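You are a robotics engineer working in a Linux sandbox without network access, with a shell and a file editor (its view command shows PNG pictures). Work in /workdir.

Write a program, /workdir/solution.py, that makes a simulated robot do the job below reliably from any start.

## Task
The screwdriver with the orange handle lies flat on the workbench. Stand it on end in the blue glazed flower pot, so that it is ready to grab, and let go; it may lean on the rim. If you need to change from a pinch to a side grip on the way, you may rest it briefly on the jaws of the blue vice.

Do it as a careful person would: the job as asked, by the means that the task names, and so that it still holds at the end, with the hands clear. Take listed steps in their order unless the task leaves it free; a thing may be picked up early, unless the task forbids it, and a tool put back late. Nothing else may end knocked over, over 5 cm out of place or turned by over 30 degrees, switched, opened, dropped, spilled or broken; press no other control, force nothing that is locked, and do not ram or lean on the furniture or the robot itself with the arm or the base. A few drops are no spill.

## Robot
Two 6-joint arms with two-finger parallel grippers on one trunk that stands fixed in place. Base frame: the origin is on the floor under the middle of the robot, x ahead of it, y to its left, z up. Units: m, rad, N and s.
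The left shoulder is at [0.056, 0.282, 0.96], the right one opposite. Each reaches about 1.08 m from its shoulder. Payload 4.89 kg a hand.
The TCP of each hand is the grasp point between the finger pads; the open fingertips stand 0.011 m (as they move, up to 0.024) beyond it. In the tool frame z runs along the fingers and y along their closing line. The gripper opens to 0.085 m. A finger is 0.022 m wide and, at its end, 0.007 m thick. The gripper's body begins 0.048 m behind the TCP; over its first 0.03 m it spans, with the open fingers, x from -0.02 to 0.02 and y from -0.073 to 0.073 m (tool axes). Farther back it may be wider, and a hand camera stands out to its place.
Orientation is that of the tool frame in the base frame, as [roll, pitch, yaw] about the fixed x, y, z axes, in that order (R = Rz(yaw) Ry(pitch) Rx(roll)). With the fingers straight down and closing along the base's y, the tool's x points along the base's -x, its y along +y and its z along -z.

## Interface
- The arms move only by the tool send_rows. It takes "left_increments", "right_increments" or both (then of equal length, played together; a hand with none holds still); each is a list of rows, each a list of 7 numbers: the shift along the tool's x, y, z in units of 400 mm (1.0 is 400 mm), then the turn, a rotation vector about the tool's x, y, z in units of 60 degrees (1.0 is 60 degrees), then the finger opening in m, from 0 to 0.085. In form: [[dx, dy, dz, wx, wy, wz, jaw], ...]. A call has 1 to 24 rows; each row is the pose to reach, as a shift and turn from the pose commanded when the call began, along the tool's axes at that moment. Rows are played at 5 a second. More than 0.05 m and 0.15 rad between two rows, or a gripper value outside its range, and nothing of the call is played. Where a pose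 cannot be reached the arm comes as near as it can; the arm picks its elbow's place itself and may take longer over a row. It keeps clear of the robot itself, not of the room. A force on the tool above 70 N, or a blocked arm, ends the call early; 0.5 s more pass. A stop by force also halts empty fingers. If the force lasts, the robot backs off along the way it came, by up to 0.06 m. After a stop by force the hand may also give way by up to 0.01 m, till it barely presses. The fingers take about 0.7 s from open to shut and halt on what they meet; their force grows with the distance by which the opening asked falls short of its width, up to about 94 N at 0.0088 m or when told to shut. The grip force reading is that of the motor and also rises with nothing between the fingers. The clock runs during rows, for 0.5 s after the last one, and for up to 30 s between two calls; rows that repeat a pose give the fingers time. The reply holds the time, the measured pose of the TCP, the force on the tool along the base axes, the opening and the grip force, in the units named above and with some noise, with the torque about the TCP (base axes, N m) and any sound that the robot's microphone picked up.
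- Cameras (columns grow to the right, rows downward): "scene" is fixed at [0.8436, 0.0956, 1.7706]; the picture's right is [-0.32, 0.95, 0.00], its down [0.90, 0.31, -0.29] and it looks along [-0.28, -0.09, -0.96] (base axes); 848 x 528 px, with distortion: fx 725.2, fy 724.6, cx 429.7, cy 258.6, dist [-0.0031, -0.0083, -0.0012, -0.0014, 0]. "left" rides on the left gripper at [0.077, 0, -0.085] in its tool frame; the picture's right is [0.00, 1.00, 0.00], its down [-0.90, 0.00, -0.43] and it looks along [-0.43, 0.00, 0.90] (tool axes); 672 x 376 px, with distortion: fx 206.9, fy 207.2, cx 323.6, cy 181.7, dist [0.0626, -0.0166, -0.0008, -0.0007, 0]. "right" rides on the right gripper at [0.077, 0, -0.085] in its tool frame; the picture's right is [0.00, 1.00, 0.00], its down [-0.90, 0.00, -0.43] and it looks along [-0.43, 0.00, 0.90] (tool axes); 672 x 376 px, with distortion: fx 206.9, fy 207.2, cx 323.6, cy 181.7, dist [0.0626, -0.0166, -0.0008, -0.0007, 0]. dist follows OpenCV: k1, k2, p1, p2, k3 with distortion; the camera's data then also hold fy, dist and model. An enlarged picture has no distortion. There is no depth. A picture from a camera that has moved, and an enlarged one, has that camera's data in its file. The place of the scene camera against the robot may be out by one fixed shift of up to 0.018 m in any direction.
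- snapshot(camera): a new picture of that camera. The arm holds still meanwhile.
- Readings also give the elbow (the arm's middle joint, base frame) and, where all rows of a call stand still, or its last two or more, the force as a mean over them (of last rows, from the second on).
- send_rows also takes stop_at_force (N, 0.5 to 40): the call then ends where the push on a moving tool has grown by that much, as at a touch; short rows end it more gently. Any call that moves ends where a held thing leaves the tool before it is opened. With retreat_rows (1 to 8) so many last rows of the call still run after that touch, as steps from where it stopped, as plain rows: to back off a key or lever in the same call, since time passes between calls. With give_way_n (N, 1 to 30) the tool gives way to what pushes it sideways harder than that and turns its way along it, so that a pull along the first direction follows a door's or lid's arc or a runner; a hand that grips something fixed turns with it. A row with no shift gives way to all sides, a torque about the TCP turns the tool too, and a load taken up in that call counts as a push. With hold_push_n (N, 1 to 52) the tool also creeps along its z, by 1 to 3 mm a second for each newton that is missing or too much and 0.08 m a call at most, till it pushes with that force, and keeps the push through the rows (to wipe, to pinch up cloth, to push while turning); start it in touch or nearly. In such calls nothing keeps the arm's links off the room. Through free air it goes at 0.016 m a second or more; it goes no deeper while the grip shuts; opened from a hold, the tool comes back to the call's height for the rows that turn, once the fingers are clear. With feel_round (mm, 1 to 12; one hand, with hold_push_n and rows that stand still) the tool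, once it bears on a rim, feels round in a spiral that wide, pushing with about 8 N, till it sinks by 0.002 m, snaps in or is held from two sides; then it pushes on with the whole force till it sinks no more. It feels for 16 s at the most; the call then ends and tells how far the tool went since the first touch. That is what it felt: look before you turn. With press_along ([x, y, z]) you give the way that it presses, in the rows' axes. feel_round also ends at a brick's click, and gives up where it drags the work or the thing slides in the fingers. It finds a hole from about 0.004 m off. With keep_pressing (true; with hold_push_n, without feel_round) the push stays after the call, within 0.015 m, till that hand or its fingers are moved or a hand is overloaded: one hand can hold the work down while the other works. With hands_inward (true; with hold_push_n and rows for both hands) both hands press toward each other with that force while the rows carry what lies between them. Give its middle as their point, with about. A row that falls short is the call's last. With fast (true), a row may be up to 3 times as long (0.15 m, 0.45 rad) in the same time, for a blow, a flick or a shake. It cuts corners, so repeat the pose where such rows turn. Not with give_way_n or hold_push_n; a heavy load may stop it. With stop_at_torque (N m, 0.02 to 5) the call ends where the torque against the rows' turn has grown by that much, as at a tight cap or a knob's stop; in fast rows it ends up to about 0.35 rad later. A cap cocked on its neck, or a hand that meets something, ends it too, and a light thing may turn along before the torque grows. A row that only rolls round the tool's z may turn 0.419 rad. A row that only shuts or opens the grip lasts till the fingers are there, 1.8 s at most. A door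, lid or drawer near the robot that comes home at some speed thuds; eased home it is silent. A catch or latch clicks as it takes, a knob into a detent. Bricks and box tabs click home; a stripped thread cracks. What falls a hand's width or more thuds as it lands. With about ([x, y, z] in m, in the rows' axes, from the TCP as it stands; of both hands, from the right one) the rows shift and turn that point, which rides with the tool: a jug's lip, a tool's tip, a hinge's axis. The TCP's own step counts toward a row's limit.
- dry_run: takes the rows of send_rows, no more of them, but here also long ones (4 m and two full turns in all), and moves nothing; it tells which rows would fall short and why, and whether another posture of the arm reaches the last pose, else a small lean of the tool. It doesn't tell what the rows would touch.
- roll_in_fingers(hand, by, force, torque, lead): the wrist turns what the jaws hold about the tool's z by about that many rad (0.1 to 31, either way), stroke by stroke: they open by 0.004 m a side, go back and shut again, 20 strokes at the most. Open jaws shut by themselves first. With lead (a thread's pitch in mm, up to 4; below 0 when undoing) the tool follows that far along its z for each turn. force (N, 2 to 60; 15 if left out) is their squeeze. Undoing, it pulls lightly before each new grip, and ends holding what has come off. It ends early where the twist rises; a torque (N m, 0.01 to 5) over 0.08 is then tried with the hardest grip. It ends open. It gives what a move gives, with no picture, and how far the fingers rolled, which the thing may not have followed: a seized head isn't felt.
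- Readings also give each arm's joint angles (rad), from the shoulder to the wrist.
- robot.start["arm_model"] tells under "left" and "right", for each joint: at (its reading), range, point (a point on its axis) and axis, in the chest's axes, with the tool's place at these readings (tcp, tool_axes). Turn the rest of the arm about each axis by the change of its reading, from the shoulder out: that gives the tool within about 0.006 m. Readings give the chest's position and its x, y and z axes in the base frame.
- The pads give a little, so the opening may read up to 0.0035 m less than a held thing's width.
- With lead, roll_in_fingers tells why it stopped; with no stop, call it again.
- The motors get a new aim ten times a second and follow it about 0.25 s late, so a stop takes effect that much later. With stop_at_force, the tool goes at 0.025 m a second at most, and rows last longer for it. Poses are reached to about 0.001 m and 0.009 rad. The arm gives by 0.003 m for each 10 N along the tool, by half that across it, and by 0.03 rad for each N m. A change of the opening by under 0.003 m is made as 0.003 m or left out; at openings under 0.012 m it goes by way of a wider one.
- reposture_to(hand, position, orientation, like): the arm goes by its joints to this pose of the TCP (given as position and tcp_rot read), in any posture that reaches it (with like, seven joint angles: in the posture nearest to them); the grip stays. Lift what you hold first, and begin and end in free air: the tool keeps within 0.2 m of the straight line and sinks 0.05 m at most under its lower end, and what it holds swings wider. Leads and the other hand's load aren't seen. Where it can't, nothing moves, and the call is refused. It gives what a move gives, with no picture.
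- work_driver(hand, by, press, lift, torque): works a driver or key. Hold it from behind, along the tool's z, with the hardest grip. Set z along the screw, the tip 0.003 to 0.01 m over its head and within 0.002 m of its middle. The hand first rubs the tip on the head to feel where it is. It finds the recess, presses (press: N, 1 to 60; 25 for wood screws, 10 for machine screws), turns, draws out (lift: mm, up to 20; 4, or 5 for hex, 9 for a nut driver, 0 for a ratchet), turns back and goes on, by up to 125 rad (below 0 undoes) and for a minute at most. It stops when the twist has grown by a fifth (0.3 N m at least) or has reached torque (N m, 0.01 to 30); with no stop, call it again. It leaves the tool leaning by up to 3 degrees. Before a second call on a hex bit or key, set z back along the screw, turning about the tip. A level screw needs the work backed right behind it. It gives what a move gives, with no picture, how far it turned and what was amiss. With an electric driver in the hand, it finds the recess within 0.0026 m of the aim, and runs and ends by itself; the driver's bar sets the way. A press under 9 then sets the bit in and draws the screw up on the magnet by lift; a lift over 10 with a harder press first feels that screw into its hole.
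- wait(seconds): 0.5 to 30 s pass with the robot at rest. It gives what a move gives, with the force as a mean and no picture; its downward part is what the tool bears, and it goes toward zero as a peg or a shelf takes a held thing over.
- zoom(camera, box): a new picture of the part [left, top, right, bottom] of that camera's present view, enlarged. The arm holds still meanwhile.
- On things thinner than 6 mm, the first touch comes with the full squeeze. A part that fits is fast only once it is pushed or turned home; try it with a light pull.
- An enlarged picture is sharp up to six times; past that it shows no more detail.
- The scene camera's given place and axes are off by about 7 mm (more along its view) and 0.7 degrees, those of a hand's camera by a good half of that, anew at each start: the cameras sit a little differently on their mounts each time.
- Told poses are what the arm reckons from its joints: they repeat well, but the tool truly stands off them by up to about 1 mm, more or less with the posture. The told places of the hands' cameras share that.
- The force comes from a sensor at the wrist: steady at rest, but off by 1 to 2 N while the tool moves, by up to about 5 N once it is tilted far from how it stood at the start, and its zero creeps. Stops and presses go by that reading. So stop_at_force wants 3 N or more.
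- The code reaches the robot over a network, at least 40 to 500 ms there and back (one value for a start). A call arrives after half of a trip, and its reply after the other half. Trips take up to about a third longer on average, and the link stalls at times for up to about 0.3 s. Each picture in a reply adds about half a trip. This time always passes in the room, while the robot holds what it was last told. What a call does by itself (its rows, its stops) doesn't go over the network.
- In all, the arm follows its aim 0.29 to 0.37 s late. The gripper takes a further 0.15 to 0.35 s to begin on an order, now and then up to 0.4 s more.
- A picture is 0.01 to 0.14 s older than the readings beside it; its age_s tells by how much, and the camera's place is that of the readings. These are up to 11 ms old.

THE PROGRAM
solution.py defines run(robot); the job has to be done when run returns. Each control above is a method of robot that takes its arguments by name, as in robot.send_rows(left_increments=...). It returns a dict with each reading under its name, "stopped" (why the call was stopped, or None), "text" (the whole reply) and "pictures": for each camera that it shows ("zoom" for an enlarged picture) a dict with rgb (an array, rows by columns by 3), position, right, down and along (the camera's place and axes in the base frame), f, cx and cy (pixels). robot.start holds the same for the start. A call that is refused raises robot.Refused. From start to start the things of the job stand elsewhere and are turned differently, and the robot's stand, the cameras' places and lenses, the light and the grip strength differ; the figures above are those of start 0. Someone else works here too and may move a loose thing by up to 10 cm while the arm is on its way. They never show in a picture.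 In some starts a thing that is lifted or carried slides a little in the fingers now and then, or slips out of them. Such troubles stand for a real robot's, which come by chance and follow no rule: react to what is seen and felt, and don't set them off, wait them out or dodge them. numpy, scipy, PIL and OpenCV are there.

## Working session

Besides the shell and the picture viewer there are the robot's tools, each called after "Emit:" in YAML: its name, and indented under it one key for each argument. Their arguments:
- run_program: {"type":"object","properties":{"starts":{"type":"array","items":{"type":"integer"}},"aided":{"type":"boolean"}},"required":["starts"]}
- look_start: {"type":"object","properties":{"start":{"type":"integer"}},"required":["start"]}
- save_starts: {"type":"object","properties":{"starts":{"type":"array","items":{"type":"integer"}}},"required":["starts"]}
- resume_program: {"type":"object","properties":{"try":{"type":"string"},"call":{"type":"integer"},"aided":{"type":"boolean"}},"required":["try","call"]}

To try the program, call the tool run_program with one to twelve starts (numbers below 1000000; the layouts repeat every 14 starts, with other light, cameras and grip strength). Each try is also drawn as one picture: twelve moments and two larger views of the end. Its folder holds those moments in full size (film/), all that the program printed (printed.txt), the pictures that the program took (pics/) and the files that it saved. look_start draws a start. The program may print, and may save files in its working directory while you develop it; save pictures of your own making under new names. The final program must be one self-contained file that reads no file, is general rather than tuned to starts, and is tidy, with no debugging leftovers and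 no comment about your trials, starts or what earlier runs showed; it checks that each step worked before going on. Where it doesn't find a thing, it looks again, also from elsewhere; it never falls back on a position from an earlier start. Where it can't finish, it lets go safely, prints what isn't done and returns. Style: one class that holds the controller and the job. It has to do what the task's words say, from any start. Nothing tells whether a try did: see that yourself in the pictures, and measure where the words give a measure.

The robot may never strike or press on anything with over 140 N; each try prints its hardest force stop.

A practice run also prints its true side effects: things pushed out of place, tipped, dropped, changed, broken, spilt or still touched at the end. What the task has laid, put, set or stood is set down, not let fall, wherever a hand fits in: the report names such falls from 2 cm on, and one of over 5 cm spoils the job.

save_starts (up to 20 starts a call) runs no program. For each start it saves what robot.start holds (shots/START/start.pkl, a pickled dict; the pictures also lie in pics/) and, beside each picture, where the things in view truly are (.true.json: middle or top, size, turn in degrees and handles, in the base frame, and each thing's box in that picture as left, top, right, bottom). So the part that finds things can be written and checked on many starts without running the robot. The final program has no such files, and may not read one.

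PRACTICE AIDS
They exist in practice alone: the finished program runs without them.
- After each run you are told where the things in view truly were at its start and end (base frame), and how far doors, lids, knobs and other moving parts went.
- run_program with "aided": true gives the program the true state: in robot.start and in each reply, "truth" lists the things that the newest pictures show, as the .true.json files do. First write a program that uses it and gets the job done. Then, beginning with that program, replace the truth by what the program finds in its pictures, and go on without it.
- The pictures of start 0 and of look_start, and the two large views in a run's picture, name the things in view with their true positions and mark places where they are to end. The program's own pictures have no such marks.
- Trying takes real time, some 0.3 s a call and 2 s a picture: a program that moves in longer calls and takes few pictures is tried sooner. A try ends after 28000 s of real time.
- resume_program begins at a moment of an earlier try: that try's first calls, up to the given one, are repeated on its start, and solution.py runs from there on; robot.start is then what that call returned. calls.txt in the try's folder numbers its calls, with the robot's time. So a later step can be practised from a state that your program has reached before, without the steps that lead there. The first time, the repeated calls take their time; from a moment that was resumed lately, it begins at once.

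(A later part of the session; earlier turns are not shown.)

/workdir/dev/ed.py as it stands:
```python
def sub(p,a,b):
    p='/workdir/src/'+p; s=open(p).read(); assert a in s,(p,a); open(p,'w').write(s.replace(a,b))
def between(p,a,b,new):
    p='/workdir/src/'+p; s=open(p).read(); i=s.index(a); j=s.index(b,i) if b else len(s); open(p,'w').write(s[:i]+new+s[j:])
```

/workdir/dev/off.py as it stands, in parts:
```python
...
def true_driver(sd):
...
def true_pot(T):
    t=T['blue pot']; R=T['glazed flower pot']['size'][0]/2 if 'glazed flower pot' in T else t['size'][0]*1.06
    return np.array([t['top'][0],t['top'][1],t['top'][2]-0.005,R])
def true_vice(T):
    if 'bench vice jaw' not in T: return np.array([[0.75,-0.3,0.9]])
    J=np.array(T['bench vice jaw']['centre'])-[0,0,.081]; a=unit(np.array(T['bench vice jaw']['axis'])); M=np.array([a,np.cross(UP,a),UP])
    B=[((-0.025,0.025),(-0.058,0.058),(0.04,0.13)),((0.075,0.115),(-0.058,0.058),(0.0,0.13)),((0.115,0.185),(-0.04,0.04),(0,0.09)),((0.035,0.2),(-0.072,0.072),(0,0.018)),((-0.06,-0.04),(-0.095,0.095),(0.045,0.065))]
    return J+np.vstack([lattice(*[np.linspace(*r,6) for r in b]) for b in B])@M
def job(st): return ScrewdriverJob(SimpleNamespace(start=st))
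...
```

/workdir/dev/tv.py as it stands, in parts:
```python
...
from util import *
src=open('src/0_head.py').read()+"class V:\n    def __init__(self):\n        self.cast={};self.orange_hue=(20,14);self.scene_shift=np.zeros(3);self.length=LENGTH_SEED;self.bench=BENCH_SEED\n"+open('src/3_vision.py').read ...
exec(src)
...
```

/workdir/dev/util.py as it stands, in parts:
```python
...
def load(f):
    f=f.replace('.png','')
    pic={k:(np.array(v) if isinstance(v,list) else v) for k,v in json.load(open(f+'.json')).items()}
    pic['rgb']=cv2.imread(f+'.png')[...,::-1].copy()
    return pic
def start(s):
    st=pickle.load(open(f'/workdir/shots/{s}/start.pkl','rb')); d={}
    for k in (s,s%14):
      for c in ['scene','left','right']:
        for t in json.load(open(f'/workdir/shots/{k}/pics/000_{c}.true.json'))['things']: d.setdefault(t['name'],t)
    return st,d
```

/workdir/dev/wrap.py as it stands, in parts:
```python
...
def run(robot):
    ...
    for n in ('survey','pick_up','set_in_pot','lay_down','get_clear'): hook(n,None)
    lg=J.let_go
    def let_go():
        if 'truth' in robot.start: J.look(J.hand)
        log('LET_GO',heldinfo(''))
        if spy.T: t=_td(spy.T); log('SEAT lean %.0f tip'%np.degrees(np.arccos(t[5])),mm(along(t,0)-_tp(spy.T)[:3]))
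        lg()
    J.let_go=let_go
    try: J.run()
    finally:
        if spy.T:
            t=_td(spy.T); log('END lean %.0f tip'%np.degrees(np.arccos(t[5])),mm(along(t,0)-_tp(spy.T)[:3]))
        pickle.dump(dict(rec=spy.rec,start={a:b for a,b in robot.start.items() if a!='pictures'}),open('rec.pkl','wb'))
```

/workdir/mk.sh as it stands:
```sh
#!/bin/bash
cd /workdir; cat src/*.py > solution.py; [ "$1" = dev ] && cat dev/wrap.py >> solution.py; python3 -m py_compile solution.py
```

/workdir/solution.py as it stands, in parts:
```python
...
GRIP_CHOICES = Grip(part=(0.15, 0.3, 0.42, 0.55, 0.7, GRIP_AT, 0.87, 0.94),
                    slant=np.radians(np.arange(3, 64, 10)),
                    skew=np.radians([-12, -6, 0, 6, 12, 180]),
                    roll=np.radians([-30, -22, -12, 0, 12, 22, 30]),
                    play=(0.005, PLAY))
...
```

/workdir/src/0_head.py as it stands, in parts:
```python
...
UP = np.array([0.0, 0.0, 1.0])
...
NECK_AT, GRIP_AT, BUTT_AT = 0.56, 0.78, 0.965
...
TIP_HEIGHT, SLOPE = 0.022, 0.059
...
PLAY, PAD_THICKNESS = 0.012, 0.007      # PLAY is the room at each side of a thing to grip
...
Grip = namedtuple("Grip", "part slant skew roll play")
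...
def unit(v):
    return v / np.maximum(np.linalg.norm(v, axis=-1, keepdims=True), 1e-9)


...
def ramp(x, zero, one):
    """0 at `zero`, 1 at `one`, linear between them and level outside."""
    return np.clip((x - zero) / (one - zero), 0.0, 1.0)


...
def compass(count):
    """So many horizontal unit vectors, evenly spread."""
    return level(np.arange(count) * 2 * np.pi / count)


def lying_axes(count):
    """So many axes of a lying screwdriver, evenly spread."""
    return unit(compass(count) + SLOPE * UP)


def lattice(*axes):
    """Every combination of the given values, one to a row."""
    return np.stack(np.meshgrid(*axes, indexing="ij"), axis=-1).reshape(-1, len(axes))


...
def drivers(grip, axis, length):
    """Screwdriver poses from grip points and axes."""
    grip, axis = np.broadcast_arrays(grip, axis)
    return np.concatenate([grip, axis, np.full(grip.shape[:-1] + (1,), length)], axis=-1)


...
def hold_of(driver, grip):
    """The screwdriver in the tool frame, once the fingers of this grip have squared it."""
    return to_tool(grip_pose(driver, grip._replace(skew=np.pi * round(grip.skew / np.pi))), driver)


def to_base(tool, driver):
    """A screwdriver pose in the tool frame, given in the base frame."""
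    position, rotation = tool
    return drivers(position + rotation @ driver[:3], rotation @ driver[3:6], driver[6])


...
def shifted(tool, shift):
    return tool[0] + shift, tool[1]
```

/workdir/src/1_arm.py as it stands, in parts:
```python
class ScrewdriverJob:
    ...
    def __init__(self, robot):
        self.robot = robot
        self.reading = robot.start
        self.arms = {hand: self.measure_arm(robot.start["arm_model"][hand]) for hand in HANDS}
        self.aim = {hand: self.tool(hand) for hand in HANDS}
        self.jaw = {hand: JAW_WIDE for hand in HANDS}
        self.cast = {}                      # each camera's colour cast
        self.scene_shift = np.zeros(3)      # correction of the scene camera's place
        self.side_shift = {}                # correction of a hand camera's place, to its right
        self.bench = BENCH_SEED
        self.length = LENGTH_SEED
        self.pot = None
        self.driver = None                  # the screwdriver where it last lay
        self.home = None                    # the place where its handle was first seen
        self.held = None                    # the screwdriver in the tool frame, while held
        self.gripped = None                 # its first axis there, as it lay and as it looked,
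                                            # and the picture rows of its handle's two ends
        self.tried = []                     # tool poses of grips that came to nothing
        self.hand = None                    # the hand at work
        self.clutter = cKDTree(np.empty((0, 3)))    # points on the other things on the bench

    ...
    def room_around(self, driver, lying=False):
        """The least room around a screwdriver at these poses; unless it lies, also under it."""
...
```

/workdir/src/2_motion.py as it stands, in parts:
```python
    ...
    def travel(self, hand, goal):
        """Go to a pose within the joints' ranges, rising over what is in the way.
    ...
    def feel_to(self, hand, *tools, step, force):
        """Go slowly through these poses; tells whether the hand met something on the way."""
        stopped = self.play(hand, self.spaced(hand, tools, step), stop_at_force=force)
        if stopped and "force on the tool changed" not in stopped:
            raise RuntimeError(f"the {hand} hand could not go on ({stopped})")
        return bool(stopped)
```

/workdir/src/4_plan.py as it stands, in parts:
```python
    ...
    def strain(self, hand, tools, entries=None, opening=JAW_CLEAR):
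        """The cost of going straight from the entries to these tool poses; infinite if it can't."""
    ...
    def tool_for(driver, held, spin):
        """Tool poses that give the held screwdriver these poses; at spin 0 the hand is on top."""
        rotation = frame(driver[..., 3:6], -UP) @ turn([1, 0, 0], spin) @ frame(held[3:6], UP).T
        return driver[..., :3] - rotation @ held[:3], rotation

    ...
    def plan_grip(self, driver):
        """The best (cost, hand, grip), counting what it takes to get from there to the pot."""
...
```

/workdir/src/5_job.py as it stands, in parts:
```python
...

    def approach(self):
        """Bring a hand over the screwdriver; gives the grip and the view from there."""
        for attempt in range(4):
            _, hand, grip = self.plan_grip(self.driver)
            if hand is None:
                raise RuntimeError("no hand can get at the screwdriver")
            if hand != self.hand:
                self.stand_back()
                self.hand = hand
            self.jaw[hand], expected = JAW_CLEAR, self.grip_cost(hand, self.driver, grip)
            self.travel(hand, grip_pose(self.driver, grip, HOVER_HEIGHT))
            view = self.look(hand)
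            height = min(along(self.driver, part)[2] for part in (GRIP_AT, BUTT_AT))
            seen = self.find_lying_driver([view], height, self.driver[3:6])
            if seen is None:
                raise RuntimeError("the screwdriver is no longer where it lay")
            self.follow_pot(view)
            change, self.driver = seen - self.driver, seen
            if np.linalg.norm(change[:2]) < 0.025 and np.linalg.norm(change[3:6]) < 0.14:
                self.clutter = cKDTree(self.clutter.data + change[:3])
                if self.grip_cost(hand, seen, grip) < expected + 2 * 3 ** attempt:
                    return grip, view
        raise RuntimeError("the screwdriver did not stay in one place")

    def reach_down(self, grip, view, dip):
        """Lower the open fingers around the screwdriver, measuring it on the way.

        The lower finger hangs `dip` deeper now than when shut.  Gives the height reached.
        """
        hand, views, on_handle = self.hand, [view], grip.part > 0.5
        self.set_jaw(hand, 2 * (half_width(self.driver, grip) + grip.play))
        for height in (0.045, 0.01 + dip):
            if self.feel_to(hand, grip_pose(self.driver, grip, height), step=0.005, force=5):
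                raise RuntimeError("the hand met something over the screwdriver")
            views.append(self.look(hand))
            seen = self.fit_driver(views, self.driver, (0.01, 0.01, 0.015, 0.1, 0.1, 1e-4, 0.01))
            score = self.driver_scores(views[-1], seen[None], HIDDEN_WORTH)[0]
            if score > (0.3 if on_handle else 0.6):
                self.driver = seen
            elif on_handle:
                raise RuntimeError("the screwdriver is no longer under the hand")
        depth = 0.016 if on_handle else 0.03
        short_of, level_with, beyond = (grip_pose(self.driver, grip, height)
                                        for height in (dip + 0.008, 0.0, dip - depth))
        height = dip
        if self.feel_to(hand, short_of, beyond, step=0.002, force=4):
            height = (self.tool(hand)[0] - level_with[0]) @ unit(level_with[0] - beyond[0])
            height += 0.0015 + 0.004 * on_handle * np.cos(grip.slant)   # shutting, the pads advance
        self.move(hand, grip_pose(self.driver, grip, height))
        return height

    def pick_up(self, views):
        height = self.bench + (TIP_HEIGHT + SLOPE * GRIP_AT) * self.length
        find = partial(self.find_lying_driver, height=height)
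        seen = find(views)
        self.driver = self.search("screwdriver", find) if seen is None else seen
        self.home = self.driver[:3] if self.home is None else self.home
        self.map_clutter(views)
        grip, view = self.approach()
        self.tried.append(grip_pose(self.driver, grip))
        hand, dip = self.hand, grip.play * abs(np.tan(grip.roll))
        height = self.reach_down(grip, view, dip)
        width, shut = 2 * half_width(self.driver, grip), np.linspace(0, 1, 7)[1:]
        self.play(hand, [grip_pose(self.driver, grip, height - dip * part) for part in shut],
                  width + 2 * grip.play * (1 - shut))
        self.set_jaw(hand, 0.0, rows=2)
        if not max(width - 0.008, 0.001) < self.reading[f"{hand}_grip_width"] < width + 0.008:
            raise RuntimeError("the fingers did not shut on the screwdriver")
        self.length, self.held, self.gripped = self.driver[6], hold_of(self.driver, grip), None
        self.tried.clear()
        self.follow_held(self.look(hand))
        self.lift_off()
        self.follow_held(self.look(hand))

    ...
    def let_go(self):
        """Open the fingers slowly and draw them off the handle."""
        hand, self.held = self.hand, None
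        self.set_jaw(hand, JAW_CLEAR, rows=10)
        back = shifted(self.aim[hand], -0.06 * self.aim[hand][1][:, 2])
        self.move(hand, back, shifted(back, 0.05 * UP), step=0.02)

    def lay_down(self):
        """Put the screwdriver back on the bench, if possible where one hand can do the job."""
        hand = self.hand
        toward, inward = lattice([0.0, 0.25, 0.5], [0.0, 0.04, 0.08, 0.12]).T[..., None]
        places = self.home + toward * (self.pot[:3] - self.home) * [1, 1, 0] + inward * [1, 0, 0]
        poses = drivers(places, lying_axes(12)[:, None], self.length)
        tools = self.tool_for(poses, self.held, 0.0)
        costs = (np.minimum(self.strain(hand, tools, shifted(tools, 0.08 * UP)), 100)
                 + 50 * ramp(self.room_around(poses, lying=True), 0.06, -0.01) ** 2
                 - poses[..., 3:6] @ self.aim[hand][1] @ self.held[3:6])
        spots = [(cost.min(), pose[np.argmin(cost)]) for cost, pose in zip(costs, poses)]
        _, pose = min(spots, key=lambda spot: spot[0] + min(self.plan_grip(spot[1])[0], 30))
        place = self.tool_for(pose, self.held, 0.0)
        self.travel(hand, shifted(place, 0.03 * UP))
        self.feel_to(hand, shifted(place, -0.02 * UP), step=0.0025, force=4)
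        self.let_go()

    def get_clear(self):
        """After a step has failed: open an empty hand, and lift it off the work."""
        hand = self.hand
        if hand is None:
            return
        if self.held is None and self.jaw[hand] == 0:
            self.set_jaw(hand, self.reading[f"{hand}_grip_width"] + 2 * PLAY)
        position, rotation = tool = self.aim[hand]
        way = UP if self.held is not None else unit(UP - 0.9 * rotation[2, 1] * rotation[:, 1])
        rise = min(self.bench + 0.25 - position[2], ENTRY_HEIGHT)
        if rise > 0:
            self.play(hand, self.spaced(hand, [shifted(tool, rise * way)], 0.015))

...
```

```bash
cd /workdir; grep -vE 'pic [0-9]|follow_pot|stands_in|locate_pot|^SURVEY|^PICK|^GET' runs/026_start15/log.txt | awk '/^LAY/{l=12;print;next} l>0&&/^plan_grip/{l--;next} {print}' | sed 's/hand out of reach, approached as far as the arm can//; s/(1 is at the shoulder)//' | cut -c1-190 | awk 'NR<14 || (NR>13 && NR<45 && !/^  #/) || NR>=45' | head -50; cat /tmp/a.txt
```

```text
  #1 t56.1 r n14 [0.5208, -0.4192, 1.2509] w0.0852 f0 F[0.1, 0.4, -0.3]  
find_lying_driver grip err [-3.7 -5.7  6. ] tip err [-0.7 -5.1 12.9] dL 4.0
plan_grip (14.38, 'right', 0.3, array([ 63., 180., -30.]), 0.012)
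  #5 t64.6 r n20 [0.9282, -0.1171, 1.0832] w0.0660 f0 F[0.0, 0.6, 0.4]  
find_lying_driver grip err [ 1.4 -2.   2.8] tip err [ 5.9 -1.5  4.7] dL -2.0
  #7 t66.4 r n1 [0.9282, -0.117, 1.0829] w0.0299 f0 F[-0.1, 0.7, 0.3]  
  #8 t70.5 r n16 [0.8789, -0.0839, 1.0356] w0.0299 f0 F[0.5, -0.1, 0.5]  
  #10 t72.8 r n6 [0.8581, -0.0732, 1.0201] w0.0299 f0 F[0.3, 0.6, 0.6]  
  #12 t78.2 r n21 [0.8292, -0.0578, 0.9978] w0.0299 f0 F[-0.3, 1.1, 0.0]  
  #13 t79.5 r n2 [0.8507, -0.069, 1.0142] w0.0299 f0 F[-0.4, 0.9, -0.1]  
  #14 t82.3 r n6 [0.8462, -0.0664, 1.0101] w0.0053 f0 F[0.3, 0.9, 0.1]  
  #15 t83.8 r n2 [0.8462, -0.0665, 1.0101] w0.0000 f30 F[0.0, 0.9, -0.2]  
PRINT Trying again: the fingers did not shut on the screwdriver.
find_lying_driver grip err [-3.8 -5.8  7.1] tip err [-0.8 -5.2 13.7] dL 3.8
plan_grip (14.62, 'left', 0.3, array([ 63., 180.,  30.]), 0.012)
find_lying_driver grip err [2.3 6.5 3.8] tip err [5.9 8.1 4. ] dL -3.1
PRINT Trying again: the fingers did not shut on the screwdriver.
MOVED cross screwdriver [0.867, -0.051, 0.959] [0.871, -0.046, 0.953] -171.0 -173.0
find_lying_driver grip err [-3.8 -4.1  6.9] tip err [-4.4 -2.2  9. ] dL 2.0
plan_grip (13.95, 'right', 0.15, array([ 63., 180., -12.]), 0.012)
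find_lying_driver grip err [ 0.5 -0.   4.7] tip err [2.  3.3 2.2] dL -4.1
PRINT Trying again: the fingers did not shut on the screwdriver.
  #50 t160.8 r n1 [0.8271, -0.0607, 1.0239] w0.0240 f0 F[0.2, 0.5, 0.9]  
  #51 t163.2 r n8 [0.8278, -0.0761, 1.1328] w0.0240 f0 F[0.0, 0.0, 0.3]  
  #52 t168.5 r n22 [0.5203, -0.4194, 1.2505] w0.0852 f0 F[0.9, 0.6, 0.5]  
find_lying_driver grip err [-3.8 -7.   6.9] tip err [ -2.3 -18.9   8.9] dL 1.4
plan_grip (17.85, 'right', 0.42, array([ 63., 180., -12.]), 0.012)
  #56 t177.5 r n22 [0.9387, -0.0703, 1.0756] w0.0665 f0 F[0.6, -0.2, 0.5]  
find_lying_driver grip err [ 1.3 -2.7  4.3] tip err [  3.6 -14.5   1. ] dL -4.0
  #59 t179.8 r n1 [0.9386, -0.0703, 1.0755] w0.0304 f0 F[0.4, 0.1, 0.5]  
  #60 t183.9 r n16 [0.8914, -0.0573, 1.0175] w0.0304 f0 F[-0.2, 0.9, 0.4]  
  #62 t186.4 r n7 [0.8691, -0.0539, 0.9945] w0.0304 f0 F[-0.1, 0.7, 0.6]  
  #64 t189.7 r n21 [0.8573, -0.0516, 0.9811] w0.0304 f0 F[0.9, 1.1, 0.5] stopped in row 12 (right hand): TOUCH 
  #65 t191.0 r n2 [0.8587, -0.0527, 0.9825] w0.0304 f0 F[0.4, 0.7, -0.1]  
  #66 t194.0 r n6 [0.8572, -0.0522, 0.9807] w0.0053 f2 F[-0.2, 1.1, 0.6]  
  #67 t195.6 r n2 [0.8572, -0.0522, 0.9806] w0.0053 f36 F[-0.4, 0.7, 0.3]  
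follow_held None est [25.   0.1 88.4] -117.0 true [27.   0.7 80.9] -117.8 grip err [ 0.7  1.8 -7.5] tip err [ 4.4  5.  -7.6] dL -4.0 pot err [-1.5 -4.2  3.8 -0.9]
  #69 t197.9 r n5 [0.892, -0.0319, 1.0055] w0.0053 f37 F[0.2, 0.2, -0.4]  
follow_held None est [25.   0.1 88.4] -117.0 true [25.7  0.1 81. ] -116.9 grip err [ 1.9  1.2 -7.1] tip err [ 4.1  4.3 -8.9] dL -4.0 pot err [-1.5 -4.2  3.8 -0.9]
LAY_DOWN
  #71 t207.2 r n24 [0.722, -0.0918, 1.0218] w0.0053 f36 F[0.9, -0.2, 1.7]  {'right ': 'row 16 (row 16: joint 3 at its end ; short by 0.008 m and 0.035 rad)'}
PRINT Trying again: the right hand did not arrive (it fell short).
  #72 t208.5 r n8 [0.7204, -0.0937, 1.0356] w0.0053 f37 F[0.6, 0.5, 1.1]  {'right ': 'row 2 (row 2: joint 3 at its end ; short by 0.015 m and 0.0 rad)'}
LAY_DOWN
  #73 t214.5 r n12 [0.7208, -0.0902, 1.0216] w0.0053 f36 F[0.3, 0.8, 1.7]  {'right ': 'row 2 (row 2: joint 3 at its end ; short by 0.011 m and 0.017 rad)'}
PRINT Trying again: the right hand did not arrive (it fell short).
  #74 t215.8 r n8 [0.7191, -0.0918, 1.0355] w0.0053 f37 F[0.1, 0.3, 0.5]  {'right ': 'row 2 (row 2: joint 3 at its end ; short by 0.015 m and 0.0 rad)'}
LAY_DOWN
  #75 t221.8 r n12 [0.7196, -0.0906, 1.023] w0.0053 f37 F[0.5, 0.3, 1.9]  {'right ': 'row 2 (row 2: joint 3 at its end ; short by 0.013 m and 0.0 rad)'}
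PRINT Trying again: the right hand did not arrive (it fell short).
020_start23 25 STANDS wrong 0.7840032466819495
021_start41 14 STANDS wrong 0.8018356421782948
119 0
```

```bash
cd /workdir/dev; python3 - <<'E'
from ed import *
sub('5_job.py',"""        height = dip
        if self.feel_to""","""        height = dip - depth / 3
        if self.feel_to""")
sub('5_job.py',"""        height = self.bench + (TIP_HEIGHT + SLOPE * GRIP_AT) * self.length
        find = partial(self.find_lying_driver, height=height)
""","""        find = partial(self.find_lying_driver, height=self.lying_height())
""")
sub('5_job.py',"""    def approach(self):
""","""    def lying_height(self):
        return self.bench + (TIP_HEIGHT + SLOPE * GRIP_AT) * self.length

    def approach(self):
""")
between('5_job.py',"        toward, inward = lattice(","        spots = [(cost.min()","""        nearest = min(self.home[0], self.pot[0])
        aside = self.home[1], self.pot[1] - 0.17, self.pot[1] + 0.17
        places = lattice(nearest + np.linspace(0.02, 0.14, 4),
                         np.linspace(min(aside), max(aside), 12), [self.lying_height()])
        poses = drivers(places, lying_axes(12)[:, None], self.length)
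        tools = self.tool_for(poses, self.held, 0.0)
        costs = (self.strain(hand, tools, shifted(tools, 0.08 * UP))
                 + 50 * ramp(self.room_around(poses, lying=True), 0.06, -0.01) ** 2
                 + 5 * np.abs(places[:, :2] - [nearest + 0.06, self.home[1]]).sum(1)
                 - poses[..., 3:6] @ self.aim[hand][1] @ self.held[3:6])
""")
E
cat > rl4.py <<'E'
from off import *
import json
for s in range(14):
    st=pickle.load(open(f'/workdir/shots/{s}/start.pkl','rb')); J=job(st); T={}
    for f in glob.glob(f'/workdir/shots/{s}/**/*.true.json',recursive=True):
        x=json.load(open(f)); x=x if isinstance(x,list) else x.get('things',x)
        for t in x: T[t['name']]=t
    J.pot=true_pot(T); J.bench=J.pot[2]; d=true_driver(T['cross screwdriver']); J.length=d[6]; J.clutter=cKDTree(true_vice(T)); J.home=d[:3]; line='%d home %s pot %s'%(s,d[:2].round(2),J.pot[:2].round(2))
    for h,g in (('left',Grip(.3,1.1,np.pi,0.,PLAY)),('right',Grip(.42,.05,0.,0.,PLAY)),('right',Grip(.78,.75,np.pi,0.,PLAY))):
        J.hand=h; J.held=hold_of(d,g); P=[]
        J.travel=lambda h,t:P.append(t); J.feel_to=lambda *a,**k:0; J.let_go=lambda:0
        t0=time.time(); J.lay_down(); q=to_base(shifted(P[0],-.03*UP),J.held)
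        line+=' | %s %d s%.1f next %.1f %.0fs'%(q[:2].round(2),np.degrees(np.arctan2(-q[4],-q[3])),J.strain(h,P[0]),J.plan_grip(q)[0],time.time()-t0)
    print(line)
E
python3 rl4.py; cd ..; ./mk.sh dev
```

```text
0 home [ 0.79 -0.09] pot [0.74 0.19] | [0.8  0.36] 89 s0.6 next 1.2 1s | [ 0.8  -0.09] 120 s0.0 next 0.4 1s | [ 0.8  -0.09] -60 s0.1 next 0.3 1s
1 home [ 0.85 -0.29] pot [ 0.8  -0.06] | [ 0.82 -0.29] -180 sinf next 1.7 2s | [ 0.86 -0.29] -180 s0.0 next 1.9 2s | [ 0.86 -0.25] 149 s0.0 next 1.9 2s
2 home [ 0.8  -0.23] pot [0.97 0.2 ] | [0.86 0.31] 89 s1.0 next 1.4 3s | [ 0.86 -0.23] 89 s0.0 next 2.3 4s | [ 0.82 -0.23] -60 s0.1 next 0.6 3s
3 home [ 0.75 -0.04] pot [0.79 0.11] | [0.81 0.28] 89 s1.0 next 1.2 2s | [ 0.77 -0.06] 149 s0.0 next 1.4 2s | [ 0.77 -0.03] -60 s0.0 next 1.9 2s
4 home [ 0.75 -0.14] pot [ 0.84 -0.04] | [0.81 0.13] 89 s2.0 next 1.3 1s | [ 0.77 -0.21] 120 s0.0 next 0.3 1s | [ 0.77 -0.21] 120 s0.2 next 0.3 1s
5 home [ 0.88 -0.26] pot [ 0.83 -0.12] | [ 0.85 -0.29] 180 sinf next 1.8 2s | [ 0.89 -0.29] -180 s0.0 next 2.4 2s | [ 0.85 -0.29] 149 s0.1 next 1.7 2s
6 home [ 0.91 -0.16] pot [0.76 0.34] | [0.78 0.51] 89 s0.2 next 1.3 2s | [ 0.82 -0.16] 120 s0.0 next 1.3 2s | [ 0.78 -0.04] -60 s0.0 next 0.1 2s
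7 home [ 0.87 -0.13] pot [0.91 0.17] | [0.89 0.34] 89 s1.7 next 1.3 2s | [ 0.89 -0.13] 149 s0.0 next 3.9 2s | [ 0.89 -0.13] 120 s0.2 next 3.2 2s
8 home [0.74 0.16] pot [0.75 0.31] | [0.76 0.48] 89 s0.2 next 1.5 2s | [0.8  0.14] -120 s0.1 next 0.1 1s | [0.8  0.14] -90 s0.1 next 1.2 2s
9 home [ 0.8  -0.34] pot [0.91 0.06] | [0.86 0.24] 89 s1.4 next 1.5 2s | [ 0.86 -0.29] 120 s0.0 next 1.7 2s | [ 0.82 -0.18] -60 s0.2 next 0.4 2s
10 home [0.91 0.04] pot [ 0.77 -0.01] | [0.83 0.16] 89 s1.8 next 1.3 2s | [0.79 0.13] 180 s0.1 next 1.9 2s | [0.79 0.13] 149 s0.1 next 2.2 2s
11 home [ 0.88 -0.19] pot [0.84 0.18] | [0.86 0.34] 89 s0.8 next 1.3 2s | [ 0.86 -0.19] 89 s0.0 next 1.0 1s | [ 0.9  -0.19] 120 s0.1 next 2.5 2s
12 home [ 0.79 -0.12] pot [0.84 0.15] | [0.85 0.32] 89 s0.9 next 1.5 2s | [ 0.85 -0.12] 120 s0.0 next 1.7 1s | [ 0.81 -0.08] -60 s0.1 next 0.1 2s
13 home [ 0.86 -0.16] pot [ 0.92 -0.05] | [ 0.88 -0.22] 180 sinf next 11.3 6s | [0.88 0.06] -150 s1.5 next 4.5 5s | [0.88 0.09] 149 s0.6 next 4.4 4s
```

Emit:
resume_program:
  try: "012_start15"
  call: 31
  aided: true

```text
start 15: the program ran to its end; ended at 155 s after 43 calls; force stops 0; side effects: screwdriver is still touched; picture: runs/027_start15/film.png
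truly, at the start (base frame, m): cross screwdriver middle [0.903, -0.301, 0.896], turned -14.0 degrees; blue pot top [0.799, -0.056, 0.886], turned -15.0 degrees; bench vice handle middle [0.722, -0.448, 0.936], turned to 0.0 degrees (shut 0.0, open 360.0); bench vice jaw middle [0.771, -0.448, 0.962], slid to 0.0 (shut -0.02, open 0.052); glazed flower pot middle [0.799, -0.056, 0.925], turned -15.0 degrees
truly, at the end (base frame, m): cross screwdriver middle [0.787, -0.215, 1.094], turned 177.0 degrees; blue pot top [0.799, -0.056, 0.886], turned -15.0 degrees; glazed flower pot middle [0.799, -0.056, 0.925], turned -15.0 degrees; bench vice jaw middle [0.771, -0.448, 0.962], slid to 0.0 (shut -0.02, open 0.052); bench vice handle middle [0.722, -0.448, 0.936], turned to 0.0 degrees (shut 0.0, open 360.0); oak offcut middle [1.069, -0.194, 0.911], turned -89.0 degrees; rusty gate hinge middle [1.071, -0.38, 0.892], turned -89.0 degrees
truly, parts that move: bench vice handle turns from 0 (shut) to 360 (open) degrees: 0 at the start, 0 to 0 on the way, 0 at the end; bench vice jaw slides from -20 (shut) to 52 (open) mm: 0 at the start, 0 to 0 on the way, 0 at the end; garden pressure sprayer relief button slides from 0 (shut) to 6 (open) mm: -0 at the start, -0 to -0 on the way, -0 at the end
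Trying again: the right hand did not arrive (it fell short).
Trying again: the right hand did not arrive (it fell short).
Trying again: the right hand did not arrive (it fell short).
Trying again: the right hand did not arrive (it fell short).
Trying again: the right hand did not arrive (it fell short).
Trying again: the right hand did not arrive (it fell short).
Trying again: the right hand did not arrive (it fell short).
Trying again: the right hand did not arrive (it fell short).
Trying again: the right hand did not arrive (it fell short).
Trying again: the right hand did not arrive (it fell short).
Trying again: the right hand did not arrive (it fell short).
Trying again: the right hand did not arrive (it fell short).
Not done: the screwdriver was not seen standing in the pot.
The hands may not be clear: the right hand did not arrive (it fell short).
```

```bash
cd /workdir/dev; python3 - <<'E'
from ed import *
between('5_job.py',"    def lay_down(self):","    def get_clear",'''    def lay_down(self):
        """Put the screwdriver on the bench to take it anew, or else back where it was taken."""
        place = self.plan_laying() or self.taken_at
        self.travel(self.hand, shifted(place, 0.03 * UP))
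        self.feel_to(self.hand, shifted(place, -0.02 * UP), step=0.0025, force=4)
        self.let_go()

''')
sub('5_job.py',"""    def lying_height(self):
        return self.bench + (TIP_HEIGHT + SLOPE * GRIP_AT) * self.length

""","")
s=open('/workdir/src/4_plan.py').read()
s+='''    def lying_height(self):
        return self.bench + (TIP_HEIGHT + SLOPE * GRIP_AT) * self.length

    def plan_laying(self):
        """The tool pose that lays the screwdriver in the open for a better grip, or None.

        It is laid flat if the arm can do that, and otherwise butt first.
        """
        hand, nearest = self.hand, min(self.home[0], self.pot[0])
        aside = self.home[1], self.pot[1] - 0.17, self.pot[1] + 0.17
        places = lattice(nearest + np.linspace(0.02, 0.14, 4),
                         np.linspace(min(aside), max(aside), 12), [self.lying_height()])
        axes = np.vstack([lying_axes(12, slope) for slope in (SLOPE, -0.25, -0.5)])[:, None]
        poses = drivers(places - (BUTT_AT - GRIP_AT) * self.length * axes * UP, axes, self.length)
        tools = self.tool_for(poses, self.held, 0.0)
        costs = (self.strain(hand, tools, shifted(tools, 0.08 * UP)) - 20 * axes[..., 2]
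                 + 50 * ramp(self.room_around(poses, lying=True), 0.06, -0.01) ** 2
                 + 5 * np.abs(places[:, :2] - [nearest + 0.06, self.home[1]]).sum(1)
                 - axes @ self.aim[hand][1] @ self.held[3:6])
        least, place = np.inf, None
        for cost, options, flat in zip(costs, poses, np.tile(lying_axes(12), (3, 1))):
            best = np.argmin(cost)
            if cost[best] < least:
                onward = min(self.plan_grip(drivers(places[best], flat, self.length))[0], 30)
                if cost[best] + onward < least:
                    least, place = cost[best] + onward, self.tool_for(options[best], self.held, 0.0)
        return place

'''
open('/workdir/src/4_plan.py','w').write(s)
sub('0_head.py',"def lying_axes(count):","def lying_axes(count, slope=SLOPE):")
sub('0_head.py',"unit(compass(count) + SLOPE * UP)","unit(compass(count) + slope * UP)")
sub('5_job.py',"""        self.tried.clear()
""","""        self.taken_at, self.tried = self.aim[hand], []
""")
sub('1_arm.py',"""        self.tried = []  ""","""        self.taken_at = None                # the tool pose at which it was last taken
        self.tried = []  """)
E
sed -i 's/J.hand=h; J.held/J.hand=h; J.taken_at=grip_pose(d,g); J.held/' rl4.py; python3 rl4.py; cd ..; ./mk.sh dev
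```

```text
0 home [ 0.79 -0.09] pot [0.74 0.19] | [ 0.76 -0.09] 120 s0.0 next 0.8 1s | [ 0.8  -0.09] 120 s0.0 next 0.4 1s | [ 0.8  -0.09] -60 s0.0 next 0.3 1s
1 home [ 0.85 -0.29] pot [ 0.8  -0.06] | [ 0.86 -0.25] -180 s0.0 next 9.3 1s | [ 0.86 -0.29] -180 s0.0 next 1.9 1s | [ 0.86 -0.25] 149 s0.0 next 1.9 1s
2 home [ 0.8  -0.23] pot [0.97 0.2 ] | [ 0.82 -0.23] 89 s0.2 next 3.9 2s | [ 0.86 -0.23] 89 s0.0 next 2.3 4s | [ 0.82 -0.23] -60 s0.1 next 0.6 2s
3 home [ 0.75 -0.04] pot [0.79 0.11] | [0.81 0.28] 89 s0.1 next 2.3 1s | [ 0.77 -0.06] 149 s0.0 next 1.4 1s | [ 0.77 -0.03] -60 s0.0 next 1.9 1s
4 home [ 0.75 -0.14] pot [ 0.84 -0.04] | [ 0.77 -0.15] 120 s0.1 next 0.7 1s | [ 0.77 -0.21] 120 s0.0 next 0.3 1s | [ 0.77 -0.21] 120 s0.2 next 0.3 1s
5 home [ 0.88 -0.26] pot [ 0.83 -0.12] | [ 0.89 -0.25] 180 s0.2 next 10.8 2s | [ 0.89 -0.29] -180 s0.0 next 2.4 1s | [ 0.85 -0.29] 149 s0.1 next 1.7 1s
6 home [ 0.91 -0.16] pot [0.76 0.34] | [ 0.82 -0.16] 120 s0.0 next 2.2 1s | [ 0.82 -0.16] 120 s0.0 next 1.3 1s | [ 0.78 -0.04] -60 s0.0 next 0.2 1s
7 home [ 0.87 -0.13] pot [0.91 0.17] | [ 0.89 -0.13] 89 s0.4 next 2.4 1s | [ 0.89 -0.13] 149 s0.0 next 3.9 2s | [ 0.89 -0.13] 120 s0.2 next 3.2 1s
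8 home [0.74 0.16] pot [0.75 0.31] | [0.8  0.17] -150 s0.0 next 4.5 1s | [0.8  0.14] -120 s0.1 next 0.1 1s | [0.8  0.14] -90 s0.1 next 1.3 1s
9 home [ 0.8  -0.34] pot [0.91 0.06] | [ 0.82 -0.29] 89 s0.3 next 2.0 1s | [ 0.86 -0.29] 120 s0.0 next 1.7 2s | [ 0.82 -0.18] -60 s0.2 next 0.4 1s
10 home [0.91 0.04] pot [ 0.77 -0.01] | [0.83 0.13] 89 s0.3 next 5.0 1s | [0.79 0.13] 180 s0.0 next 1.9 1s | [0.79 0.13] 149 s0.1 next 2.3 1s
11 home [ 0.88 -0.19] pot [0.84 0.18] | [ 0.86 -0.19] 89 s0.2 next 1.6 1s | [ 0.86 -0.19] 89 s0.0 next 1.0 1s | [ 0.9  -0.19] 120 s0.1 next 2.5 1s
12 home [ 0.79 -0.12] pot [0.84 0.15] | [ 0.85 -0.12] 120 s0.0 next 2.8 1s | [ 0.85 -0.12] 120 s0.0 next 1.7 1s | [ 0.81 -0.08] -60 s0.1 next 0.1 1s
13 home [ 0.86 -0.16] pot [ 0.92 -0.05] | [0.92 0.12] 89 s0.3 next 6.6 2s | [ 0.88 -0.16] 180 s0.0 next 5.1 1s | [0.88 0.09] 149 s0.6 next 4.4 1s
```

Emit:
resume_program:
  try: "012_start15"
  call: 31
  aided: true

```text
start 15: the program ran to its end; ended at 164 s after 59 calls; force stops 0; side effects: none; picture: runs/028_start15/film.png
truly, at the start (base frame, m): cross screwdriver middle [0.903, -0.301, 0.896], turned -14.0 degrees; blue pot top [0.799, -0.056, 0.886], turned -15.0 degrees; bench vice handle middle [0.722, -0.448, 0.936], turned to 0.0 degrees (shut 0.0, open 360.0); bench vice jaw middle [0.771, -0.448, 0.962], slid to 0.0 (shut -0.02, open 0.052); glazed flower pot middle [0.799, -0.056, 0.925], turned -15.0 degrees
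truly, at the end (base frame, m): cross screwdriver middle [0.823, -0.057, 0.964], turned 178.0 degrees; blue pot top [0.798, -0.056, 0.886], turned -15.0 degrees; bench vice handle middle [0.722, -0.448, 0.936], turned to 0.0 degrees (shut 0.0, open 360.0); bench vice jaw middle [0.771, -0.448, 0.962], slid to 0.0 (shut -0.02, open 0.052)
truly, parts that move: bench vice handle turns from 0 (shut) to 360 (open) degrees: 0 at the start, 0 to 0 on the way, 0 at the end; bench vice jaw slides from -20 (shut) to 52 (open) mm: 0 at the start, 0 to 0 on the way, 0 at the end; garden pressure sprayer relief button slides from 0 (shut) to 6 (open) mm: -0 at the start, -0 to -0 on the way, -0 at the end; ultrasonic cleaner switch turns from 0 (shut) to 50 (open) degrees: -0 at the start, -0 to -0 on the way, -0 at the end
The screwdriver stands in the pot.
```

View /workdir/runs/028_start15/film.png

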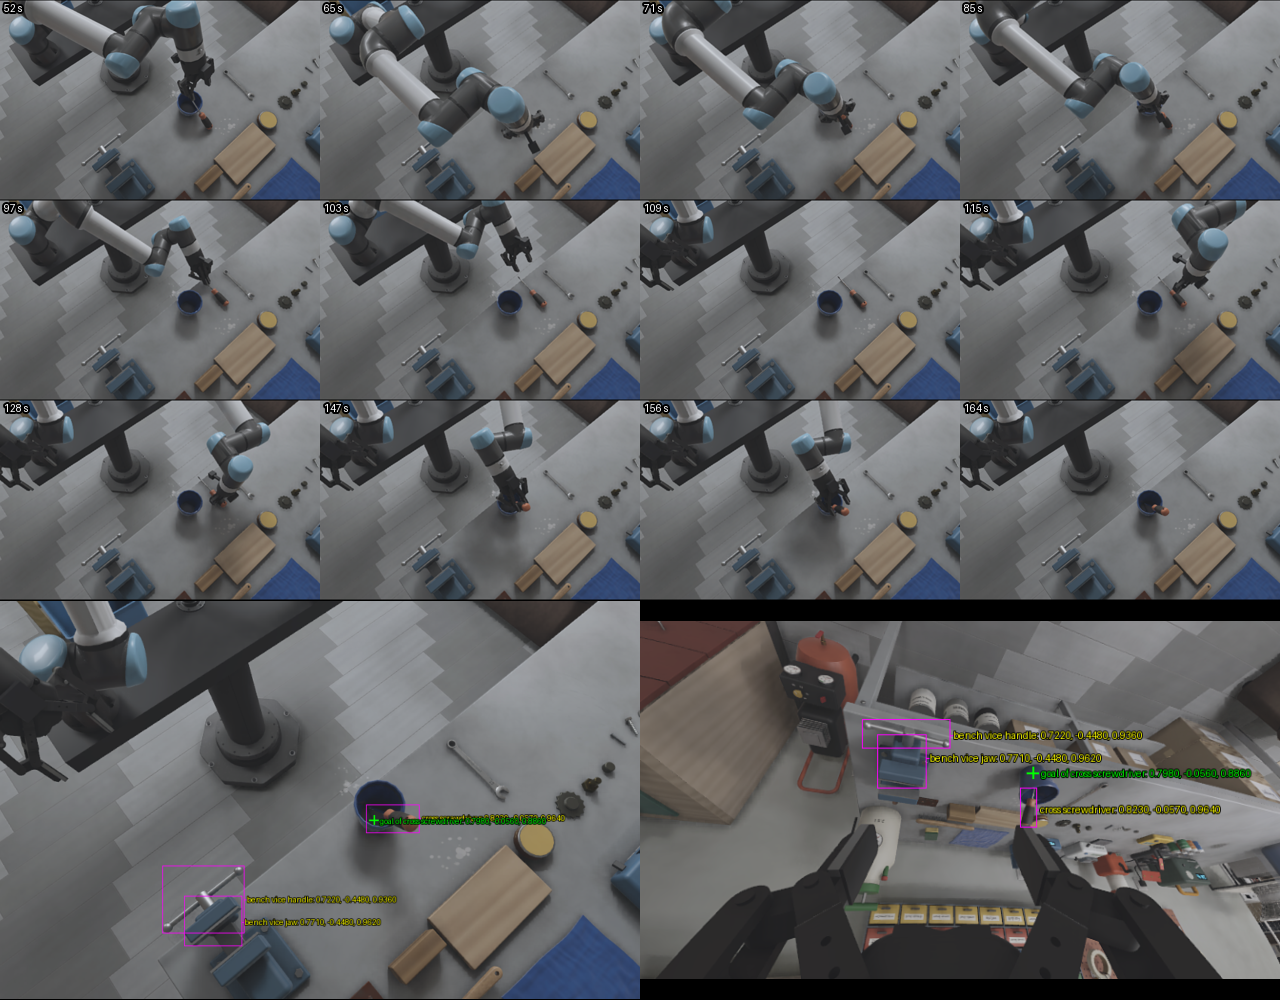

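```bash
cd /workdir/dev; python3 - <<'E'
from ed import *
sub('4_plan.py',"np.linspace(0.02, 0.14, 4)","np.linspace(0.03, 0.15, 4)")
sub('4_plan.py',"nearest + 0.06","nearest + 0.07")
s=open('wrap.py').read()
s=s.replace("    try: J.run()\n","""    keep=GRIP_CHOICES; lo=J.lift_off; k=int(robot.start['pictures']['scene']['position'][0]*1e4)%3
    globals()['GRIP_CHOICES']=[keep._replace(part=(.3,.42)),keep._replace(part=(.15,.3),slant=keep.slant[2:]),keep._replace(part=(.42,))][k]
    def lift_off(): globals()['GRIP_CHOICES']=keep; lo()
    J.lift_off=lift_off
    try: J.run()
""")
open('wrap_lay.py','w').write(s)
E
cd ..; cat src/*.py dev/wrap_lay.py > solution.py; python3 -m py_compile solution.py
```

```text
(no output)
```

Emit:
run_program:
  starts: [75,76,78,79,80,83]
  aided: true

```text
start 75: the program ran to its end; ended at 109 s after 61 calls; force stops 0; side effects: none; picture: runs/029_start75/film.png
truly, at the start (base frame, m): cross screwdriver middle [0.904, -0.31, 0.902], turned -61.0 degrees; blue pot top [0.829, -0.115, 0.892], turned -139.0 degrees; bench vice handle middle [0.703, -0.461, 0.942], turned to 0.0 degrees (shut 0.0, open 360.0); bench vice jaw middle [0.752, -0.466, 0.968], slid to 0.0 (shut -0.02, open 0.052); glazed flower pot middle [0.829, -0.115, 0.932], turned -139.0 degrees
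truly, at the end (base frame, m): cross screwdriver middle [0.855, -0.115, 0.971], turned 180.0 degrees; blue pot top [0.829, -0.114, 0.892], turned -139.0 degrees; bench vice handle middle [0.703, -0.461, 0.942], turned to 0.0 degrees (shut 0.0, open 360.0); bench vice jaw middle [0.752, -0.466, 0.968], slid to 0.0 (shut -0.02, open 0.052)
truly, parts that move: bench vice handle turns from 0 (shut) to 360 (open) degrees: 0 at the start, 0 to 0 on the way, 0 at the end; bench vice jaw slides from -20 (shut) to 52 (open) mm: 0 at the start, 0 to 0 on the way, 0 at the end
The screwdriver stands in the pot.

start 76: the program ran to its end; ended at 112 s after 61 calls; force stops 0; side effects: none; picture: runs/029_start76/film.png
truly, at the start (base frame, m): cross screwdriver middle [0.903, -0.103, 0.892], turned 94.0 degrees; blue pot top [0.756, 0.337, 0.882], turned 15.0 degrees; glazed flower pot middle [0.756, 0.337, 0.923], turned 15.0 degrees; bench vice handle middle [0.732, -0.363, 0.933], turned to 0.0 degrees (shut 0.0, open 360.0)
truly, at the end (base frame, m): cross screwdriver middle [0.766, 0.314, 0.961], turned 123.0 degrees; blue pot top [0.756, 0.337, 0.882], turned 15.0 degrees; bench vice handle middle [0.732, -0.363, 0.933], turned to 0.0 degrees (shut 0.0, open 360.0); bench vice jaw middle [0.781, -0.359, 0.958], slid to 0.0 (shut -0.02, open 0.052); glazed flower pot middle [0.756, 0.337, 0.923], turned 15.0 degrees
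truly, parts that move: bench vice handle turns from 0 (shut) to 360 (open) degrees: 0 at the start, 0 to 0 on the way, 0 at the end; bench vice jaw slides from -20 (shut) to 52 (open) mm: 0 at the start, 0 to 0 on the way, 0 at the end; garden pressure sprayer relief button slides from 0 (shut) to 6 (open) mm: -0 at the start, -0 to -0 on the way, -0 at the end; ultrasonic cleaner switch turns from 0 (shut) to 50 (open) degrees: -0 at the start, -0 to -0 on the way, -0 at the end
The screwdriver stands in the pot.

start 78: the program ran to its end; ended at 94 s after 60 calls; force stops 0; side effects: none; picture: runs/029_start78/film.png
truly, at the start (base frame, m): cross screwdriver middle [0.793, 0.139, 0.894], turned -27.0 degrees; blue pot top [0.748, 0.308, 0.884], turned 175.0 degrees; spanner middle [0.808, 0.44, 0.883], turned 6.0 degrees; glazed flower pot middle [0.748, 0.308, 0.926], turned 175.0 degrees
truly, at the end (base frame, m): cross screwdriver middle [0.774, 0.306, 0.967], turned 180.0 degrees; blue pot top [0.747, 0.308, 0.884], turned 175.0 degrees; bench vice handle middle [0.743, -0.35, 0.934], turned to 0.0 degrees (shut 0.0, open 360.0); bench vice jaw middle [0.793, -0.345, 0.96], slid to 0.0 (shut -0.02, open 0.052); glazed flower pot middle [0.747, 0.308, 0.926], turned 175.0 degrees
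truly, parts that move: bench vice handle turns from 0 (shut) to 360 (open) degrees: 0 at the start, 0 to 0 on the way, 0 at the end; bench vice jaw slides from -20 (shut) to 52 (open) mm: 0 at the start, 0 to 0 on the way, 0 at the end; ultrasonic cleaner switch turns from 0 (shut) to 50 (open) degrees: -0 at the start, -0 to -0 on the way, -0 at the end
The screwdriver stands in the pot.

start 79: the program ran to its end; ended at 108 s after 61 calls; force stops 0; side effects: none; picture: runs/029_start79/film.png
truly, at the start (base frame, m): cross screwdriver middle [0.859, -0.339, 0.904], turned 0.0 degrees; blue pot top [0.906, 0.065, 0.894], turned 83.0 degrees; bench vice handle middle [0.717, -0.481, 0.944], turned to 0.0 degrees (shut 0.0, open 360.0); bench vice jaw middle [0.766, -0.482, 0.97], slid to 0.0 (shut -0.02, open 0.052)
truly, at the end (base frame, m): cross screwdriver middle [0.923, 0.047, 0.973], turned 133.0 degrees; blue pot top [0.906, 0.066, 0.894], turned 83.0 degrees; bench vice handle middle [0.717, -0.481, 0.944], turned to 0.0 degrees (shut 0.0, open 360.0); bench vice jaw middle [0.766, -0.482, 0.97], slid to 0.0 (shut -0.02, open 0.052)
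truly, parts that move: bench vice handle turns from 0 (shut) to 360 (open) degrees: 0 at the start, 0 to 0 on the way, 0 at the end; bench vice jaw slides from -20 (shut) to 52 (open) mm: 0 at the start, 0 to 0 on the way, 0 at the end; ultrasonic cleaner switch turns from 0 (shut) to 50 (open) degrees: -0 at the start, -0 to -0 on the way, -0 at the end
The screwdriver stands in the pot.

start 80: the program ran to its end; ended at 186 s after 89 calls; force stops 0; side effects: none; picture: runs/029_start80/film.png
truly, at the start (base frame, m): cross screwdriver middle [0.926, -0.008, 0.902], turned -68.0 degrees; blue pot top [0.77, -0.011, 0.892], turned 129.0 degrees; spanner middle [0.807, 0.25, 0.891], turned 6.0 degrees; glazed flower pot middle [0.77, -0.011, 0.932], turned 129.0 degrees; bench vice handle middle [0.724, -0.352, 0.942], turned to 0.0 degrees (shut 0.0, open 360.0); bench vice jaw middle [0.774, -0.346, 0.968], slid to 0.0 (shut -0.02, open 0.052)
truly, at the end (base frame, m): cross screwdriver middle [0.926, -0.008, 0.902], turned -68.0 degrees; blue pot top [0.77, -0.011, 0.892], turned 129.0 degrees; bench vice handle middle [0.724, -0.352, 0.942], turned to 0.0 degrees (shut 0.0, open 360.0); bench vice jaw middle [0.774, -0.346, 0.968], slid to 0.0 (shut -0.02, open 0.052)
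truly, parts that move: bench vice handle turns from 0 (shut) to 360 (open) degrees: 0 at the start, 0 to 0 on the way, 0 at the end; bench vice jaw slides from -20 (shut) to 52 (open) mm: 0 at the start, 0 to 0 on the way, 0 at the end; garden pressure sprayer relief button slides from 0 (shut) to 6 (open) mm: -0 at the start, -0 to -0 on the way, -0 at the end; garden pressure sprayer pump handle slides from 0 (shut) to 140 (open) mm: -0 at the start, -0 to -0 on the way, -0 at the end; ultrasonic cleaner switch turns from 0 (shut) to 50 (open) degrees: -0 at the start, -0 to -0 on the way, -0 at the end
Trying again: the screwdriver is no longer where it lay.
Trying again: the screwdriver is no longer where it lay.
Trying again: the screwdriver is no longer where it lay.
Trying again: the screwdriver is no longer where it lay.
Trying again: the screwdriver is no longer where it lay.
Trying again: the screwdriver is no longer where it lay.
Trying again: the screwdriver is no longer where it lay.
Trying again: the screwdriver is no longer where it lay.
Trying again: the screwdriver is no longer where it lay.
Trying again: the screwdriver is no longer where it lay.
Trying again: the screwdriver is no longer where it lay.
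Trying again: the screwdriver is no longer where it lay.
Not done: the screwdriver was not seen standing in the pot.

start 83: the program ran to its end; ended at 150 s after 84 calls; force stops 0; side effects: none; picture: runs/029_start83/film.png
truly, at the start (base frame, m): cross screwdriver middle [0.912, -0.152, 0.895], turned 4.0 degrees; blue pot top [0.919, -0.051, 0.885], turned -93.0 degrees; bench vice handle middle [0.764, -0.327, 0.935], turned to 0.0 degrees (shut 0.0, open 360.0); bench vice jaw middle [0.813, -0.322, 0.961], slid to 0.0 (shut -0.02, open 0.052); spanner middle [0.856, 0.216, 0.884], turned 6.0 degrees
truly, at the end (base frame, m): cross screwdriver middle [0.937, -0.066, 0.963], turned 134.0 degrees; blue pot top [0.919, -0.049, 0.885], turned -94.0 degrees; bench vice handle middle [0.764, -0.327, 0.935], turned to 0.0 degrees (shut 0.0, open 360.0); bench vice jaw middle [0.813, -0.322, 0.961], slid to 0.0 (shut -0.02, open 0.052)
truly, parts that move: bench vice handle turns from 0 (shut) to 360 (open) degrees: 0 at the start, 0 to 0 on the way, 0 at the end; bench vice jaw slides from -20 (shut) to 52 (open) mm: 0 at the start, 0 to 0 on the way, 0 at the end; garden pressure sprayer relief button slides from 0 (shut) to 6 (open) mm: -0 at the start, -0 to -0 on the way, -0 at the end; garden pressure sprayer pump handle slides from 0 (shut) to 140 (open) mm: -0 at the start, -0 to -0 on the way, -0 at the end
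The screwdriver stands in the pot.
```

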